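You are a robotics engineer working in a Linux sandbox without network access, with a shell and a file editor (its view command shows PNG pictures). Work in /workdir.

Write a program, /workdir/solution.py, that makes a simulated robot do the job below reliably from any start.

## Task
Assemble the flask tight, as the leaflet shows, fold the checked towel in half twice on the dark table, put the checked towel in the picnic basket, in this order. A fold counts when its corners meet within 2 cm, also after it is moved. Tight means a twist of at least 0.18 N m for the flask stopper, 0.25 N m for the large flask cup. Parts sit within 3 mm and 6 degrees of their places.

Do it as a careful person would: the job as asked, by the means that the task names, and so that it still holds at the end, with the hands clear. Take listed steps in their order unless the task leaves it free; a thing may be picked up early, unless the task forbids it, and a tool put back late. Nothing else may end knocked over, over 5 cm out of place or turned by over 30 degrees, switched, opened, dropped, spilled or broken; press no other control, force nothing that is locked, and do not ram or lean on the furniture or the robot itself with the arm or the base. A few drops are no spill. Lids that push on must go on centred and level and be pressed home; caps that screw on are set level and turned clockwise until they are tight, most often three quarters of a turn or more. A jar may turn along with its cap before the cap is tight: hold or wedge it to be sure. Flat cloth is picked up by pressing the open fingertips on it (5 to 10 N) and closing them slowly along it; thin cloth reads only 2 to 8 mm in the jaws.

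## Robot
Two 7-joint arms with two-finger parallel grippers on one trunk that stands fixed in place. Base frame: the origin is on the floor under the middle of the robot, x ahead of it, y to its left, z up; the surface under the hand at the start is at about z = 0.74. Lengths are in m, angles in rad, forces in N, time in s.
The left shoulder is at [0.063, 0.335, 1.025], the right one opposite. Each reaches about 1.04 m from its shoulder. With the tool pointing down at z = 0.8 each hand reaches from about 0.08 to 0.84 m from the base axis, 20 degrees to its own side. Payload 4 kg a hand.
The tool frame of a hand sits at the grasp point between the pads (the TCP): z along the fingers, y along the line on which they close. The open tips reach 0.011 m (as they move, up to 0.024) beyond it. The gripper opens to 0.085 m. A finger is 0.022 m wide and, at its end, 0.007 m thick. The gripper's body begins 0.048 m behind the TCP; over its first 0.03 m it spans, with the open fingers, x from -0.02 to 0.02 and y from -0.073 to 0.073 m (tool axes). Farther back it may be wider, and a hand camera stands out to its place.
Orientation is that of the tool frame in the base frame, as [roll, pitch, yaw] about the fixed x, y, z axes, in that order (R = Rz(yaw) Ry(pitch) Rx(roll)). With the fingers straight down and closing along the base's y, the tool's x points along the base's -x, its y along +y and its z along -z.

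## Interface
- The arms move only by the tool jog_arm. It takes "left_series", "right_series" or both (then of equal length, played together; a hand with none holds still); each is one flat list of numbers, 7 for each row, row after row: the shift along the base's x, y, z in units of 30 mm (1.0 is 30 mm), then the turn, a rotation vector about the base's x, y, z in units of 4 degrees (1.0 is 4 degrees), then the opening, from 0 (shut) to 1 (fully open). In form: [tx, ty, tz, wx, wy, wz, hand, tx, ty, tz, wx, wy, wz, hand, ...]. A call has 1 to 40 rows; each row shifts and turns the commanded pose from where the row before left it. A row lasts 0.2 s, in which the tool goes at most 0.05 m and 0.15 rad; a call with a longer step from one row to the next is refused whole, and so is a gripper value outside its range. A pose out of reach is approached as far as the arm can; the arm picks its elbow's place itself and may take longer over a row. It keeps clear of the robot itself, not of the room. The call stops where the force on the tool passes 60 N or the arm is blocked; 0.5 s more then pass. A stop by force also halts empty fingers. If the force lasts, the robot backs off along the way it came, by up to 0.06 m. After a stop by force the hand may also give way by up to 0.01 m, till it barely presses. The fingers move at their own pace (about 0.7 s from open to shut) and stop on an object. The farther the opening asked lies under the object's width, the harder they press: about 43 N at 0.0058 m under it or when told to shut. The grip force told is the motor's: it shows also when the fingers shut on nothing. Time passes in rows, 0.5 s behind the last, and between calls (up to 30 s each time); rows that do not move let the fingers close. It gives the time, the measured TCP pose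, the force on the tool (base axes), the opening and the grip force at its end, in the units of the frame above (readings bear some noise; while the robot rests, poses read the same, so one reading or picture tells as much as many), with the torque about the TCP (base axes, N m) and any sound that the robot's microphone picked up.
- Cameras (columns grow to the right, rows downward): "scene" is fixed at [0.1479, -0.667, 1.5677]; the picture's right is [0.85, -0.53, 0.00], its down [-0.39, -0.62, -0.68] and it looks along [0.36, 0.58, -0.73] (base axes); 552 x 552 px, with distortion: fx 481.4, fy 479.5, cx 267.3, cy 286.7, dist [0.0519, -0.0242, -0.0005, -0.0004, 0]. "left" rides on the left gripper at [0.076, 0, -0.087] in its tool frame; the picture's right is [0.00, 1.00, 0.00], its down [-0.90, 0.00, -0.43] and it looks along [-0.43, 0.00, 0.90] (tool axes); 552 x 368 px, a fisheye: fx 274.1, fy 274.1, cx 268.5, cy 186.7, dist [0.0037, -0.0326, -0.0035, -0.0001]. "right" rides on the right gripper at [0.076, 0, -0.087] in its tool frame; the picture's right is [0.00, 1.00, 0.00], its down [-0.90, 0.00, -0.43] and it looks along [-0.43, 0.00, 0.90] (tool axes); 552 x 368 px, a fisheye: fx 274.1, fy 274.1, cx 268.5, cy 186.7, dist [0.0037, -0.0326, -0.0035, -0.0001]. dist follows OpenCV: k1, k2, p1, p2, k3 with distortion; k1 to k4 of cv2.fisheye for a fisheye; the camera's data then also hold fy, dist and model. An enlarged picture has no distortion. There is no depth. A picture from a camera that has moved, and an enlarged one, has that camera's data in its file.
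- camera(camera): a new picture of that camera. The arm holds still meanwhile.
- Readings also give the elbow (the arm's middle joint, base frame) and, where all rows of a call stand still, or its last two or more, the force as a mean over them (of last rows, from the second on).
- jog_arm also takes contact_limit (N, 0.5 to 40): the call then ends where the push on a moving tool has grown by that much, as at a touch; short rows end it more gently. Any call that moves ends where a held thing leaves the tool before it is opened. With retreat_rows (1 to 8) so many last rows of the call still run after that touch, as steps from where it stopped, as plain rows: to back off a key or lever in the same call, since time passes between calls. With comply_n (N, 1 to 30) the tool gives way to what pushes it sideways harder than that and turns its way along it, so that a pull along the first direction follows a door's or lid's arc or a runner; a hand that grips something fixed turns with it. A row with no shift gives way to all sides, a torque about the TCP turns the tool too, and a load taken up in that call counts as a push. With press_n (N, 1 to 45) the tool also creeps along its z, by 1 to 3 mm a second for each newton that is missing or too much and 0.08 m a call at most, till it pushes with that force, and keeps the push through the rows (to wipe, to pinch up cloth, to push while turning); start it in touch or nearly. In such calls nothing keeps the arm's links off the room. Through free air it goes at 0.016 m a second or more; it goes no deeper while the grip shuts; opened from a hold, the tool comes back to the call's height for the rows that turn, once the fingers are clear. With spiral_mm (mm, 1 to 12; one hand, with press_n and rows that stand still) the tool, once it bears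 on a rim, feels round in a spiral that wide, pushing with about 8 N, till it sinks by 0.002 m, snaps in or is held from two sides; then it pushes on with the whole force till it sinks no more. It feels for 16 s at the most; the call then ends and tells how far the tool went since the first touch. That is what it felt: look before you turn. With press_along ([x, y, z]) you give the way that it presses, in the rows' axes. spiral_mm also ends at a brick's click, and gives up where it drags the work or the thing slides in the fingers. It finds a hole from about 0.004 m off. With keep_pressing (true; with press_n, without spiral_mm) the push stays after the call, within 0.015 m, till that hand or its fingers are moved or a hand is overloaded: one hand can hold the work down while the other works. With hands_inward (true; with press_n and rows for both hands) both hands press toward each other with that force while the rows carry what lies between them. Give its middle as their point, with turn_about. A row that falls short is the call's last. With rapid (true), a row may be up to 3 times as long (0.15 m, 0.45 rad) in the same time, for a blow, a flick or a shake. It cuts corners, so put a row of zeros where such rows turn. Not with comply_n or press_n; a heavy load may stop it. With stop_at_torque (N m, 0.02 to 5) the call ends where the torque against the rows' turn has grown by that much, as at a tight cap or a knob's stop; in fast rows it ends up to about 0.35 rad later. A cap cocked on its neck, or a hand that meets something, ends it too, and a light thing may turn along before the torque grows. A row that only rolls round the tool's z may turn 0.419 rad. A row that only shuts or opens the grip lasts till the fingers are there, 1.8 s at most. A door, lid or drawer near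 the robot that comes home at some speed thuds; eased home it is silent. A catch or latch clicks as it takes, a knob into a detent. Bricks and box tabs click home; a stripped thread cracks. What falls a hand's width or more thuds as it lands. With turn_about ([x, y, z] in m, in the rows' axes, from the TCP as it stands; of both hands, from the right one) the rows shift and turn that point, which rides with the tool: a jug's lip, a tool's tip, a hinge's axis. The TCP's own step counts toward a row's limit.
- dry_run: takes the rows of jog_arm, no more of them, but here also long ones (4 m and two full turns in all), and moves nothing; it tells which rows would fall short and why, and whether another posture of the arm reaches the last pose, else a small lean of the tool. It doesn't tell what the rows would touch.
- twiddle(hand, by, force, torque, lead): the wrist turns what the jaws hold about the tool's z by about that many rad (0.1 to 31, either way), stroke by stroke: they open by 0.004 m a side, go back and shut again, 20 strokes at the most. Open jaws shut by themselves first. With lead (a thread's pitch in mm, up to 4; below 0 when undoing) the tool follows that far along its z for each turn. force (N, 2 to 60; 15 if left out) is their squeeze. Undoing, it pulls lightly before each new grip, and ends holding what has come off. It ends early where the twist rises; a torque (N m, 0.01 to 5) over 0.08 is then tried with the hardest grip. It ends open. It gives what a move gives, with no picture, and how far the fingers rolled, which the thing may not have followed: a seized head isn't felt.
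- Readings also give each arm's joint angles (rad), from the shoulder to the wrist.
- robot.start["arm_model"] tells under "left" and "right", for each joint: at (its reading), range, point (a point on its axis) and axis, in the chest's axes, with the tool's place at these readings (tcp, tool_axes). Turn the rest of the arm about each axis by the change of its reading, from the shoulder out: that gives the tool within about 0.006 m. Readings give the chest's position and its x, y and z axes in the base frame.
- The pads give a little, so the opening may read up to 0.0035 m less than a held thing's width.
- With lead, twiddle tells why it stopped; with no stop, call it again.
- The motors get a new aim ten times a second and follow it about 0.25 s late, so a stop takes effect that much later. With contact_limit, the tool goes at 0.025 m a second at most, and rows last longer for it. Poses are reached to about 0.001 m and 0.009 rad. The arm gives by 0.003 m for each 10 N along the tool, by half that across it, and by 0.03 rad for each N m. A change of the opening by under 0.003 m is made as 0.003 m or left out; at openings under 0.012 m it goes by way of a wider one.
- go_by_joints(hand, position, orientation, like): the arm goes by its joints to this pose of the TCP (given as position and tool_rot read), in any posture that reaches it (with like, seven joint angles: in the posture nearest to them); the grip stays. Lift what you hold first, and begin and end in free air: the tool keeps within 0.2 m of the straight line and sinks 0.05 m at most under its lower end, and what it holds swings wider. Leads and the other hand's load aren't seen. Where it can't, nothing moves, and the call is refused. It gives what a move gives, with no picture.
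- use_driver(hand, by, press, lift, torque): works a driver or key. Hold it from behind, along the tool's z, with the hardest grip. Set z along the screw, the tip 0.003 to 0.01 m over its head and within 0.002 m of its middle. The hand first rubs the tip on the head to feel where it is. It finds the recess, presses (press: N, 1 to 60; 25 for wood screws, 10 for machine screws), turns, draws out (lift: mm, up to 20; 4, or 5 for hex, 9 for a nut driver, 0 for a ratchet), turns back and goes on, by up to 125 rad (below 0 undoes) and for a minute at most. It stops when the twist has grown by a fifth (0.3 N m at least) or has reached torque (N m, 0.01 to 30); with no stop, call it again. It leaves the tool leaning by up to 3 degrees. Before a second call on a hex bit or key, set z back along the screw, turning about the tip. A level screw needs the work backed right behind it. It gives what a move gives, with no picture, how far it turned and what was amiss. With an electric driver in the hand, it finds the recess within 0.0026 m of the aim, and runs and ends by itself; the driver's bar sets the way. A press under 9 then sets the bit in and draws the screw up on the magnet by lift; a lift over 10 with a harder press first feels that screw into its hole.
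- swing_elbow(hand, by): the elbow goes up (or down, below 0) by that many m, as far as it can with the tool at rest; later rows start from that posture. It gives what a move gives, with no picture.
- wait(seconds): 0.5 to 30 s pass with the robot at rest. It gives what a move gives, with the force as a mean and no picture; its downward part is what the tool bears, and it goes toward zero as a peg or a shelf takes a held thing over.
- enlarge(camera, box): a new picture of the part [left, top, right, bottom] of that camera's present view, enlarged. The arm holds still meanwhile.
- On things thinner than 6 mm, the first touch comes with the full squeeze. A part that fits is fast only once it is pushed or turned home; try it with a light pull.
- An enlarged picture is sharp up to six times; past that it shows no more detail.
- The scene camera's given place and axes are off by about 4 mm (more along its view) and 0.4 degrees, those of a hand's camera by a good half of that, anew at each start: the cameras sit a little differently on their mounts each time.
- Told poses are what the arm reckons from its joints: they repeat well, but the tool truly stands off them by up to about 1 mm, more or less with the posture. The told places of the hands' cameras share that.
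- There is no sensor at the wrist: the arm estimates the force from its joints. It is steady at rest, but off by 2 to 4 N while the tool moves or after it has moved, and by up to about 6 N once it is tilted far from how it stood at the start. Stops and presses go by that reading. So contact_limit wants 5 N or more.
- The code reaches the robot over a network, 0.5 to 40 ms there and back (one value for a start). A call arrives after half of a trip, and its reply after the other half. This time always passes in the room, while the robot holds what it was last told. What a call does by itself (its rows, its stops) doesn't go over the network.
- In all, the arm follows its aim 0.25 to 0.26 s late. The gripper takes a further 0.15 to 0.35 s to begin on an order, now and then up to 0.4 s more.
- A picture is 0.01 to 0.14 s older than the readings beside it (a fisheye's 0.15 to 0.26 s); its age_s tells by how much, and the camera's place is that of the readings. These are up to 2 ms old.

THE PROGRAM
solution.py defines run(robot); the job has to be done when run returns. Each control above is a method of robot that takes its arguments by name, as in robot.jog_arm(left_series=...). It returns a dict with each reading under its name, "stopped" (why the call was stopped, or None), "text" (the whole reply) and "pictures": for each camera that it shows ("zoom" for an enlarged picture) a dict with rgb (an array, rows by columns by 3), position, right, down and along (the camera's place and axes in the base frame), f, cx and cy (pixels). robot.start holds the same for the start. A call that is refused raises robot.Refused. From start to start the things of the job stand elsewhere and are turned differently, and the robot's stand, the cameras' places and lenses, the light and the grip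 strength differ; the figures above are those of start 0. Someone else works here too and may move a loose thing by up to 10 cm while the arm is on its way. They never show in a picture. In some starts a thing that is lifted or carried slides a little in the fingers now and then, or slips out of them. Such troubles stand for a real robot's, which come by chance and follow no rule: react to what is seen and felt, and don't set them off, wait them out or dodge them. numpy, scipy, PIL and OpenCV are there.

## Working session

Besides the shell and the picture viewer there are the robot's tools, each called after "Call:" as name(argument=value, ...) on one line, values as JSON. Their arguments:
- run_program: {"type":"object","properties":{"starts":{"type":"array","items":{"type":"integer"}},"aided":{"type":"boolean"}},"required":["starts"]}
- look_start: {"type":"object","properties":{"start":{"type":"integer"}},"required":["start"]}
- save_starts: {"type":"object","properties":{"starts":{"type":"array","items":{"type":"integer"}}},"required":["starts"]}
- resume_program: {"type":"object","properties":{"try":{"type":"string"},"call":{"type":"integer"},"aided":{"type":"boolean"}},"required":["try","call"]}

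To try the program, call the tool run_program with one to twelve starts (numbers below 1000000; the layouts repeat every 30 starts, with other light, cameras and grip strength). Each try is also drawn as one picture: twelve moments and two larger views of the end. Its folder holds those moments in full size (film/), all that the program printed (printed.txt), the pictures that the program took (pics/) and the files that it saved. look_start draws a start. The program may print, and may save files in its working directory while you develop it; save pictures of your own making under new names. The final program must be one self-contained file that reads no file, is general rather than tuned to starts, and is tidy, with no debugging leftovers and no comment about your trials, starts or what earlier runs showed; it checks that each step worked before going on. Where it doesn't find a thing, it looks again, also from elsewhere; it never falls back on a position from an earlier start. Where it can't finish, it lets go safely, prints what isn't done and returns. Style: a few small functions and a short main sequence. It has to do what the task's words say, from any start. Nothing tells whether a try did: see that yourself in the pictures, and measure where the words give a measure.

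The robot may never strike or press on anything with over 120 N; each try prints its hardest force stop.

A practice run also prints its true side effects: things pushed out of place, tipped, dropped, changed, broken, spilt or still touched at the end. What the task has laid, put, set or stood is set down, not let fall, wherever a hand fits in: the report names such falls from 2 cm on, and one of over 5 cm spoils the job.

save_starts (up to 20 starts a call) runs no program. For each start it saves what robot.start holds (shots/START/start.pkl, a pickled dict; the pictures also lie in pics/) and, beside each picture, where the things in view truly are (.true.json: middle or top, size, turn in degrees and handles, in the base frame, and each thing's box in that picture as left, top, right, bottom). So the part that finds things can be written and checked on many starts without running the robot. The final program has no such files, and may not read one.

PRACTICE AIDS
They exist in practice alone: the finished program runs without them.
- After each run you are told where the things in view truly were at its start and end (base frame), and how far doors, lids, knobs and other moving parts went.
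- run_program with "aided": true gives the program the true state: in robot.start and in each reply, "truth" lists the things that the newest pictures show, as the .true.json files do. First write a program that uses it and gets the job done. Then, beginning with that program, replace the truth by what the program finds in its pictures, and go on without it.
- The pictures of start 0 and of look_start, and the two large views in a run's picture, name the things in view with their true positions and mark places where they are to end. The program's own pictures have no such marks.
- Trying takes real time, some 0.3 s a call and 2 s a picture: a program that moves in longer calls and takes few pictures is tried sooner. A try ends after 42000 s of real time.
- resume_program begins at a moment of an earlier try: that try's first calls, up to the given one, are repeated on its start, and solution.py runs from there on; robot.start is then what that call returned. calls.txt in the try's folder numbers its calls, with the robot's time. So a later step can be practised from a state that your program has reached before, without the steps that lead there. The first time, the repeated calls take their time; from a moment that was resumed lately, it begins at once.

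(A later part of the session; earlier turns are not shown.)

View /tmp/m2.png

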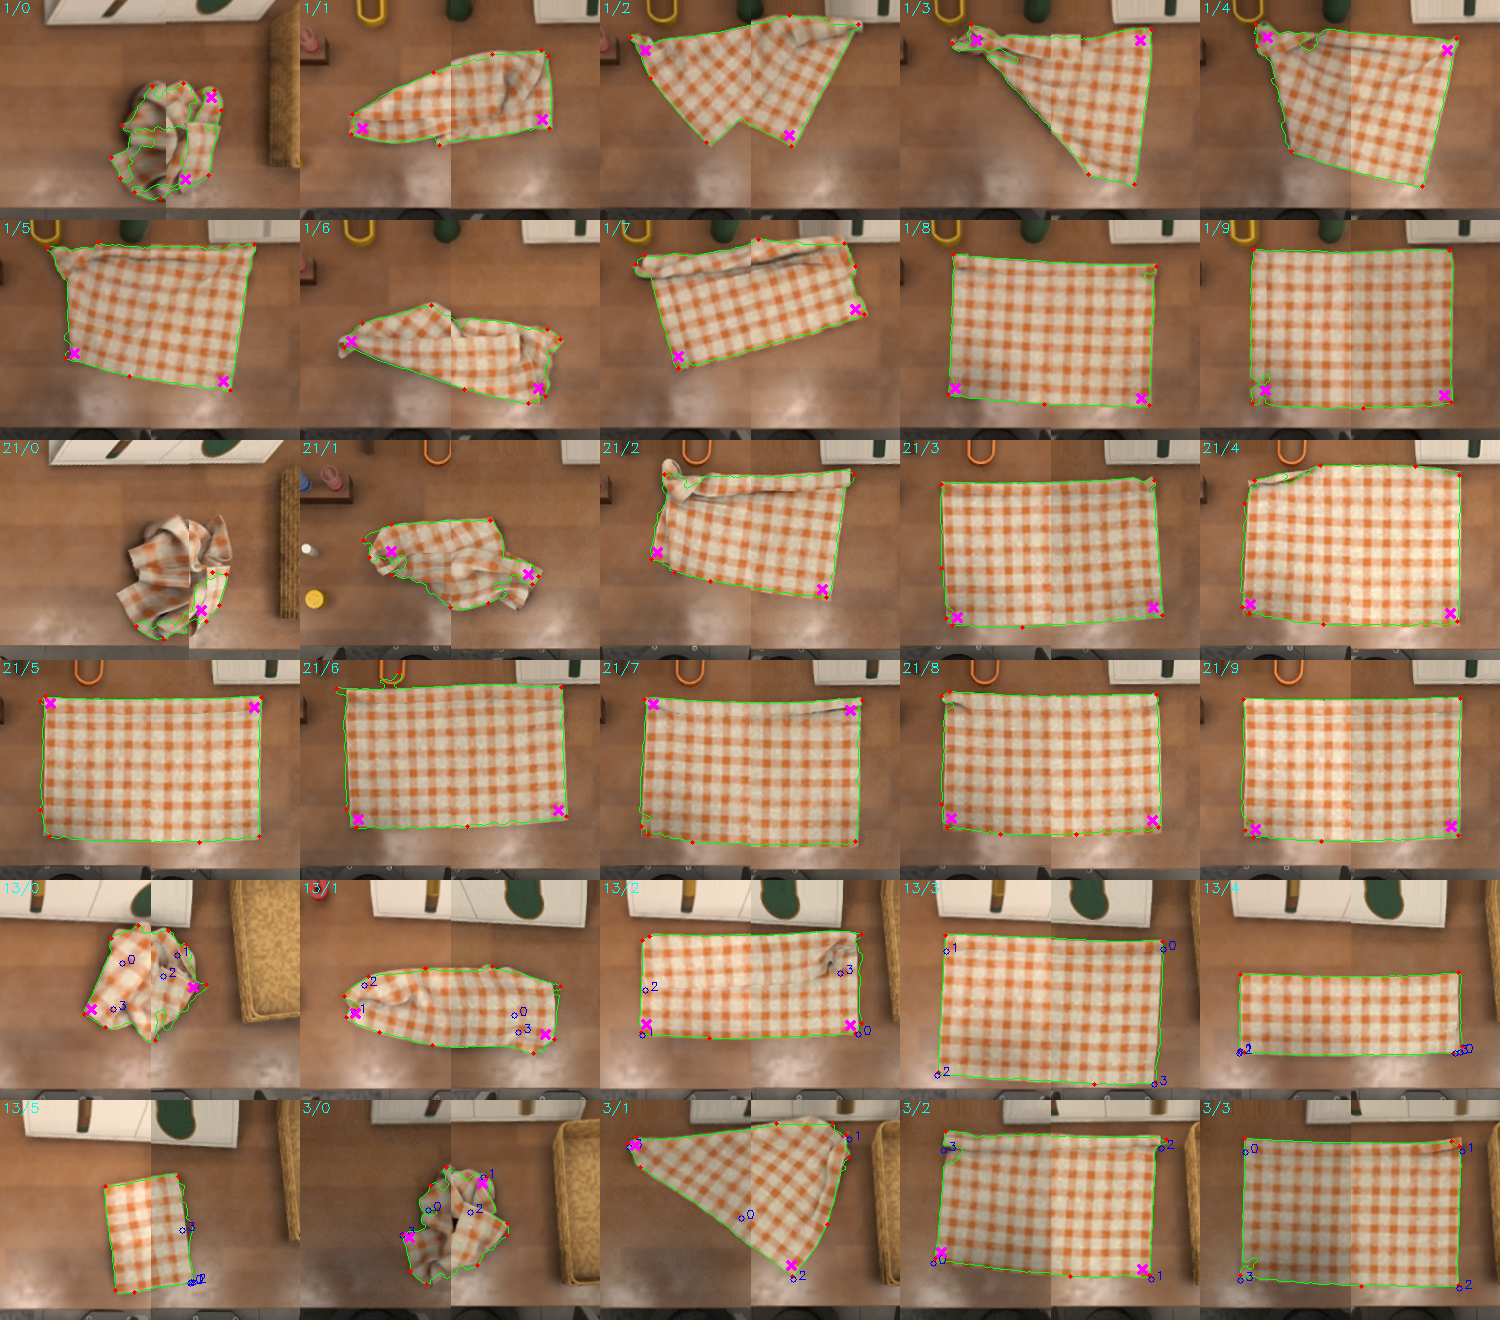

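```bash
cd /workdir && wc -l src/*.py dev/*.py && nproc && free -g
```

```text
   244 src/a_core.py
   131 src/b_see.py
   158 src/c_table.py
   336 src/d_flask.py
   278 src/e_cloth.py
   161 src/f_towel.py
    13 dev/brief.py
    24 dev/cam.py
    92 dev/cloth.py
     4 dev/common.py
    21 dev/dbg.py
     1 dev/layouts.py
    31 dev/lib0.py
    13 dev/mont.py
   170 dev/old_cloth.py
   157 dev/old_e_towel.py
   296 dev/old_e_unpinch.py
   147 dev/old_f_centre2.py
   153 dev/old_f_clamp.py
   162 dev/old_f_flip.py
   162 dev/old_f_flip2.py
   186 dev/old_f_foldback.py
   163 dev/old_f_ridge.py
   172 dev/old_f_tablead.py
    10 dev/re_outline.py
    11 dev/sights.py
    13 dev/t1.py
    12 dev/t10.py
    11 dev/t11.py
    14 dev/t2.py
    23 dev/t3.py
    28 dev/t4.py
    13 dev/t5.py
    12 dev/t6.py
    11 dev/t7.py
    19 dev/t8.py
    18 dev/t9.py
    17 dev/tab.py
     1 dev/var.py
    58 dev/x1.py
    26 dev/x10.py
     7 dev/x11.py
     6 dev/x12.py
    19 dev/x13.py
    11 dev/x14.py
    14 dev/x15.py
     8 dev/x16.py
    10 dev/x2.py
    10 dev/x3.py
    10 dev/x4.py
     4 dev/x5.py
    27 dev/x6.py
    20 dev/x7.py
    16 dev/x8.py
     8 dev/x9.py
  3742 total
2
               total        used        free      shared  buff/cache   available
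Mem:               3           0           3           0           0           3
Swap:              0           0           0
```

```bash
cd /workdir && cat src/a_core.py src/b_see.py
```

```text
"""Assemble the tea flask, fold the checked towel twice and lay it in the picnic basket."""
from collections import namedtuple

import cv2
import numpy as np
from scipy import ndimage, optimize
from scipy.spatial.transform import Rotation

TABLE = 0.74                                # height of the table top
JAWS = 0.085                                # widest opening
LENS = np.array([0.076, 0.0, -0.087])       # hand camera in the tool frame
PALM = 0.047                                # from the TCP back to the gripper's body
UPPER, FORE = 0.421, 0.314                  # lengths of upper arm and forearm
UP = np.array([0.0, 0.0, 1.0])
FLIP = np.diag([1.0, -1.0, -1.0])


class Failure(Exception):
    """A step could not be done."""


class Mishap(Failure):
    """A step went wrong, but is worth another try."""


# ---------------------------------------------------------------- geometry

def at(xy, height):
    """The point that lies so high above the table."""
    return np.array([xy[0], xy[1], TABLE + height])


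def heading(angle):
    return np.array([np.cos(angle), np.sin(angle)])


def bearing(vector):
    return np.arctan2(vector[1], vector[0])


def wrap(angle):
    return (angle + np.pi) % (2 * np.pi) - np.pi


def length(vector):
    return np.linalg.norm(vector, axis=-1)


def tool_axes(attitude):
    """Tool frame for (yaw, pitch, roll). At zero it points down with its camera on the +x side;
    pitch swings the fingertips toward the camera's side, roll swings them to the left of it."""
    yaw, pitch, roll = attitude
    return Rotation.from_euler("ZYX", [yaw, -pitch, roll]).as_matrix() @ FLIP


def tip_reach(width):
    """How far the fingertips stand beyond the TCP at this opening."""
    return np.sqrt(0.0575 ** 2 - (width / 2 - 0.0052) ** 2) - 0.0333


# ---------------------------------------------------------------- arms

class Arm:
    """One arm with its gripper and camera; both arms share one dict of readings."""

    def __init__(self, robot, side, readings):
        self.robot, self.side, self.readings = robot, side, readings
        self.winding = -1 if side == "left" else 1
        self.shoulder = np.array([0.06, -0.33 * self.winding, 1.025])
        self.width = min(self.opening, JAWS)
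        self.lens_error = np.zeros(3)
        self.load = self.wood = None
        self.lens = self.picture()
        self.lens_axes = {name: self.axes.T @ self.lens[name] for name in ("right", "down", "along")}
        self.resync()

    def read(self, name):
        return np.array(self.readings[f"{self.side}_{name}"])

    @property
    def position(self):
        return self.read("position")

    @property
    def axes(self):
        return Rotation.from_euler("xyz", self.read("tool_rot")).as_matrix()

    @property
    def opening(self):
        return float(self.read("opening"))

    def call(self, control, **arguments):
        reply = getattr(self.robot, control)(**arguments)
        self.readings.update(reply)
        return reply

    def resync(self):
        """Take the measured pose as the commanded one, with the yaw wound as the last joint is."""
        yaw, pitch, roll = Rotation.from_matrix(self.axes @ FLIP).as_euler("ZYX")
        wrist = self.position - 0.31 * self.axes[:, 2]
        wound = bearing(wrist - self.read("elbow")) + self.winding * self.read("joint angles")[6]
        self.aim = self.position
        self.attitude = np.array([wound + wrap(yaw - wound), -pitch, roll])

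    def posture(self, position, attitude, margin=0.0):
        """The joint angles for a pose with the elbow straight up, or None if it is too near or too far."""
        axes = tool_axes(attitude)
        span = position - 0.31 * axes[:, 2] - self.shoulder
        reach = length(span)
        if not 0.245 + margin < reach < 0.735 - margin:
            return None
        lean = np.arccos(span[2] / reach) - np.arccos((reach ** 2 + UPPER ** 2 - FORE ** 2) / (2 * UPPER * reach))
        bend = np.arccos((reach ** 2 - UPPER ** 2 - FORE ** 2) / (2 * UPPER * FORE))
        forearm = Rotation.from_euler("ZY", [bearing(span), lean + bend])
        roll, flex, spin = (forearm.inv() * Rotation.from_matrix(axes @ np.diag([-1, -1, 1]))).as_euler("ZYZ")
        if abs(roll) > np.pi / 2:
            roll, flex, spin = wrap(roll + np.pi), -flex, wrap(spin + np.pi)
        return np.array([bearing(span) * self.winding, lean, 0, bend, -roll * self.winding, flex, -spin * self.winding])

    def reaches(self, position, attitude, margin=0.015):
        """Whether the arm gets to this pose with some play left in its joints."""
        joints = self.posture(position, attitude, margin)
        return joints is not None and abs(joints[5]) < 1.95 and abs(attitude[0] - joints[0] * self.winding) < 2.7

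    def swing(self, position, attitude):
        """Go to a pose by the joints, ending with the elbow up."""
        self.call("go_by_joints", hand=self.side, position=[float(value) for value in position],
                  orientation=Rotation.from_matrix(tool_axes(attitude)).as_euler("xyz").tolist(),
                  like=self.posture(position, attitude).tolist())
        self.aim, self.attitude = np.array(position), np.array(attitude)

    def rows(self, poses, widths=None):
        """Rows of jog_arm that lead through these (position, attitude) poses."""
        rows, here, axes = [], self.aim, tool_axes(self.attitude)
        for (position, attitude), width in zip(poses, widths or [self.width] * len(poses)):
            turned = tool_axes(attitude)
            turn = Rotation.from_matrix(turned @ axes.T).as_rotvec(degrees=True)
            rows += [*(position - here) / 0.03, *turn / 4, width / JAWS]
            here, axes = position, turned
        return [float(value) for value in rows]

    def line(self, position=None, attitude=None, step=0.04, count=None, start=None):
        """Evenly spaced poses from the present (or the given) pose to another."""
        here, held = start or (self.aim, self.attitude)
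        position = here if position is None else np.asarray(position, float)
        attitude = held if attitude is None else np.asarray(attitude, float)
        count = count or int(max(length(position - here) / step, np.abs(attitude - held).sum() / 0.14)) + 1
        return [(here + (position - here) * k / count, held + (attitude - held) * k / count)
                for k in range(1, count + 1)]

    def go(self, position=None, attitude=None, step=0.04, pause=0, **options):
        poses = self.line(position, attitude, step)
        return play({self: poses + poses[-1:] * pause}, **options)

    def grip(self, width):
        self.width = float(np.clip(width, 0, JAWS))
        return self.go()

    def settle(self, position, attitude):
        """Go to a pose and trim away what the joints' friction leaves over."""
        self.go(position, attitude, pause=1)
        for _ in range(4):
            miss = position - self.position
            lean = Rotation.from_matrix(tool_axes(attitude) @ self.axes.T).as_rotvec()
            if length(miss[:2]) < 0.0004 and length(lean[:2]) < 0.005:
                break
            row = [*0.7 * miss / 0.03, *0.5 * np.degrees(lean) / 4, self.width / JAWS]
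            self.call("jog_arm", **{f"{self.side}_series": [float(value) for value in row]})

    def picture(self):
        return self.call("camera", camera=self.side)["pictures"][self.side]

    def close_up(self, centre, radius):
        """An enlarged picture of the level disc around this point."""
        camera = dict(self.lens, position=self.position + self.axes @ LENS,
                      **{name: self.axes @ axis for name, axis in self.lens_axes.items()})
        outline = project(camera, centre + radius * SPOKES)
        box = np.clip([outline.min(0), outline.max(0)], 0, camera["rgb"].shape[1::-1]).ravel()
        return self.call("enlarge", camera=self.side, box=[int(v) for v in box])["pictures"]["zoom"]


def play(paths, **options):
    """Move one arm or both through their poses; True if all of them were reached."""
    count = max(map(len, paths.values()))
    paths = {arm: poses + poses[-1:] * (count - len(poses)) for arm, poses in paths.items()}
    for first in range(0, count, 40):
        part = {arm: poses[first:first + 40] for arm, poses in paths.items()}
        series = {f"{arm.side}_series": arm.rows(poses) for arm, poses in part.items()}
        reply = next(iter(paths)).call("jog_arm", **series, **options)
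        arrived = not reply["stopped"] and "out of reach" not in reply["text"]
        for arm, poses in part.items():
            arm.aim, arm.attitude = poses[-1]
            if not arrived or "press_n" in options:
                arm.resync()
        if not arrived:
            return False
    return True


# ---------------------------------------------------------------- pictures

SPOKES = np.array([[*heading(angle), 0] for angle in np.linspace(0, 2 * np.pi, 72, endpoint=False)])


def project(camera, points):
    """Pixel (column, row) of base-frame points."""
    offset = np.asarray(points) - camera["position"]
    x, y, z = (offset @ camera[name] for name in ("right", "down", "along"))
    if camera.get("model") == "fisheye":
        off_axis = np.hypot(x, y) + 1e-9
        angle = np.arctan2(off_axis, z)
        scale = angle * np.polyval([*camera["dist"][::-1], 1], angle ** 2) / off_axis
    else:
        scale = 1 / np.maximum(z, 1e-6)
    return np.stack([camera["cx"] + camera["f"] * x * scale,
                     camera["cy"] + camera.get("fy", camera["f"]) * y * scale], -1)


def sample(camera, points, image=None):
    """What the picture (or an image of the same view) shows at a 2-d array of points."""
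    image = camera["rgb"] if image is None else image
    pixels = project(camera, points).astype(np.float32)
    return cv2.remap(image.astype(np.float32), pixels, None, cv2.INTER_LINEAR, borderMode=cv2.BORDER_REPLICATE)


def rim_contrast(camera, centre, radii):
    """For each radius, how strongly the colour changes across that circle, all the way round."""
    polar = np.sqrt(sample(camera, centre + SPOKES[:, None] * radii[:, None]))
    return length(np.gradient(cv2.GaussianBlur(polar, (7, 1), 1.3), axis=1).mean(0))


def fit_rims(camera, guess, rims, span=0.006):
    """Centre of the level concentric rims near the guess, and how clear they are."""
    def contrast(shift, pitch):
        radii = np.arange(min(rims) - 0.0012, max(rims) + 0.0012, pitch)
        profile = rim_contrast(camera, guess + np.append(shift, 0) / 1000, radii)
        return sum(profile[np.abs(radii - rim) < 0.0007].max() for rim in rims)

    steps = np.arange(-span, span + 1e-6, 0.001) * 1000
    rough = max((np.array([x, y]) for x in steps for y in steps), key=lambda shift: contrast(shift, 0.0004))
    simplex = rough + [[0, 0], [0.5, 0], [0, 0.5]]
    best = optimize.minimize(lambda shift: -contrast(shift, 0.0001), rough, method="Nelder-Mead",
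                             options={"initial_simplex": simplex, "xatol": 0.02, "fatol": 1e-3})
    return guess + np.append(best.x, 0) / 1000, -best.fun


def in_view(camera, points):
    """Which points a hand camera sees past its open fingers."""
    column, row = np.moveaxis(project(camera, points), -1, 0)
    u, v = (column - camera["cx"]) / camera["f"], (row - camera["cy"]) / camera["f"]
    return (np.hypot(u, v) < 0.93) & (row > 1) & (v < 0.5) & ((v < 0.11) | (np.abs(u) < 0.26))


def tones(rgb, wood):
    """Log lightness, redness and blueness, each against the table's colour."""
    red, green, blue = np.moveaxis(np.log((rgb + 4.0) / (wood + 4.0)), -1, 0)
    return np.stack([green, red - green, blue - green], -1).astype(np.float32)


def wood_colour(camera):
    """The table's colour in this picture."""
    pixels = camera["rgb"][::3, ::3].reshape(-1, 3).astype(float) + 1
    red, green, blue = pixels.T
    brown = (red > 1.25 * green) & (red < 1.65 * green) & (green > 1.2 * blue) & (green < 1.7 * blue) & (red > 45)
    return np.median(pixels[brown] if brown.sum() > 200 else pixels, axis=0)


def annulus(inner, outer, pitch):
    """A filter that takes the mean between two radii."""
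    steps = np.arange(-round(outer / pitch) - 1, round(outer / pitch) + 2) * pitch
    radius = np.hypot(*np.meshgrid(steps, steps))
    weights = np.clip(np.minimum(radius - inner, outer - radius) / pitch + 0.5, 0, 1)
    return (weights / weights.sum()).astype(np.float32)


def disc(radius):
    return cv2.getStructuringElement(cv2.MORPH_ELLIPSE, (2 * radius + 1, 2 * radius + 1))


class Grid:
    """Square cells over a stretch of the table; the first index runs along x."""

    def __init__(self, low, high, pitch):
        self.low, self.pitch = np.array(low, float), pitch
        self.xy = np.stack(np.meshgrid(*(np.arange(a, b, pitch) for a, b in zip(low, high)), indexing="ij"), -1)
        self.shape = self.xy.shape[:2]

    def level(self, height):
        return np.dstack([self.xy, np.full(self.shape, TABLE + height)])

    def lookup(self, values, xy):
        index = np.moveaxis((np.asarray(xy)[..., :2] - self.low) / self.pitch, -1, 0)
        return ndimage.map_coordinates(values, index.reshape(2, -1), order=1, mode="nearest").reshape(index.shape[1:])


def hull(mask):
    """The filled convex hull of a mask."""
    filled = np.zeros(mask.shape, np.uint8)
    if mask.any():
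        cv2.fillConvexPoly(filled, cv2.convexHull(cv2.findNonZero(mask.astype(np.uint8))), 1)
    return filled > 0


def blobs(mask):
    """The connected pieces of a mask, largest first."""
    labels, count = ndimage.label(mask)
    sizes = np.bincount(labels.ravel())[1:]
    return [labels == index + 1 for index in np.argsort(-sizes)[:20]] if count else []


def morph(mask, operation, radius):
    return cv2.morphologyEx(mask.astype(np.uint8), operation, disc(radius)) > 0


# ---------------------------------------------------------------- the flask's parts

# Sizes in m. radius: of the outline; waist: where the pads take it, so far (hold) under its top;
# hole, rim: radii of the top face; tone: that face's colour, as tones() gives it;
# seat: height of the part's foot in the finished flask; thread: how far it screws down to that.
Part = namedtuple("Part", "name radius waist hold hole rim height tone seat thread")
FLASK = Part("tea flask", 0.0303, 0.0234, 0.028, 0.0148, 0.0176, 0.162, (0.70, -0.32, 0.29), 0.000, 0)
SLEEVE = Part("cork sleeve", 0.0303, 0.0303, 0.008, 0.0273, 0.0303, 0.060, (0.25, -0.04, -0.05), 0.030, 0)
BAND = Part("grip band", 0.0303, 0.0303, 0.010, 0.0273, 0.0303, 0.018, (0.42, -0.08, -0.65), 0.090, 0)
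RING = Part("shoulder ring", 0.0282, 0.0282, 0.008, 0.0239, 0.0282, 0.010, (0.15, 0.20, -0.12), 0.130, 0)
INFUSER = Part("leaf infuser", 0.0173, 0.0173, 0.005, 0.0109, 0.0173, 0.050, (0.70, -0.31, 0.31), 0.120, 0)
SEAL = Part("stopper seal", 0.0174, 0.0174, 0.007, 0.0079, 0.0174, 0.012, (-0.30, 0.65, 0.23), 0.167, 0)
STOPPER = Part("flask stopper", 0.0174, 0.0174, 0.011, 0, 0.0172, 0.023, (-0.15, -0.30, 0.32), 0.170, 0.006)
SMALL_CUP = Part("small flask cup", 0.0222, 0.0222, 0.020, 0, 0.0219, 0.048, (0.95, -0.32, 0.28), 0.150, 0)
LARGE_CUP = Part("large flask cup", 0.0270, 0.0270, 0.020, 0, 0.0267, 0.062, (0.20, -0.65, 0.14), 0.140, 0.006)
PARTS = (SLEEVE, BAND, RING, INFUSER, SEAL, STOPPER, SMALL_CUP, LARGE_CUP)
TONE_WEIGHTS = np.array([0.4, 1.5, 1.0], np.float32)


def rims_of(part):
    return [radius for radius in (part.hole, part.rim) if radius]


def stray(image, part):
    """How far these tones lie from that of the part's top."""
    return length((image - np.float32(part.tone)) * TONE_WEIGHTS)


def likeness(part, image, pitch):
    """For each cell of a level view in tones, how much it looks like the middle of the part's top."""
    def mean(values, inner, outer):
        return cv2.filter2D(values, -1, annulus(inner, outer, pitch))

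    radius = 0.022 if part is FLASK else part.rim
    inner = part.hole + 0.0007 if part.hole else -1
    face = mean(image, inner, radius - 0.0007)
    contrast = [length(face - mean(image, radius + 0.002, radius + 0.006))]
    if part.hole:
        contrast.append(length(face - mean(image, part.hole - 0.005, part.hole - 0.001)))
    contrast = np.minimum(np.mean(contrast, 0), 2 * np.min(contrast, 0)).clip(0, 0.6)
    return contrast - 2 * mean(stray(image, part), inner, radius - 0.0007)


def candidates(part, views, on_table):
    """The likeliest places of a part in these hand pictures, best first."""
    grid = Grid((0.2, -0.8), (0.95, 0.85), 0.002)
    total, weight = np.zeros(grid.shape), np.zeros(grid.shape)
    points = grid.level(part.height)
    for view in views:
        row, column = ((view["position"][:2] - grid.low) / grid.pitch).astype(int)
        window = np.s_[max(row - 170, 0):row + 170, max(column - 140, 0):max(column + 140, 1)]
        seen = cv2.erode(in_view(view, points[window]).astype(np.uint8), disc(int(part.radius / grid.pitch)),
                         borderValue=0)
        rays = view["position"] - points[window]
        share = seen * (rays[..., 2] / length(rays)) ** 6
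        total[window] += share * likeness(part, tones(sample(view, points[window]), wood_colour(view)), grid.pitch)
        weight[window] += share
    score = np.where((weight > 0.05) & on_table(grid.xy), total / (weight + 1e-9), -9)
    peaks = np.argwhere((score == ndimage.maximum_filter(score, 21)) & (score > -9))
    peaks = sorted(map(tuple, peaks), key=lambda cell: -score[cell])[:4]
    return [grid.xy[cell] for cell in peaks]
```

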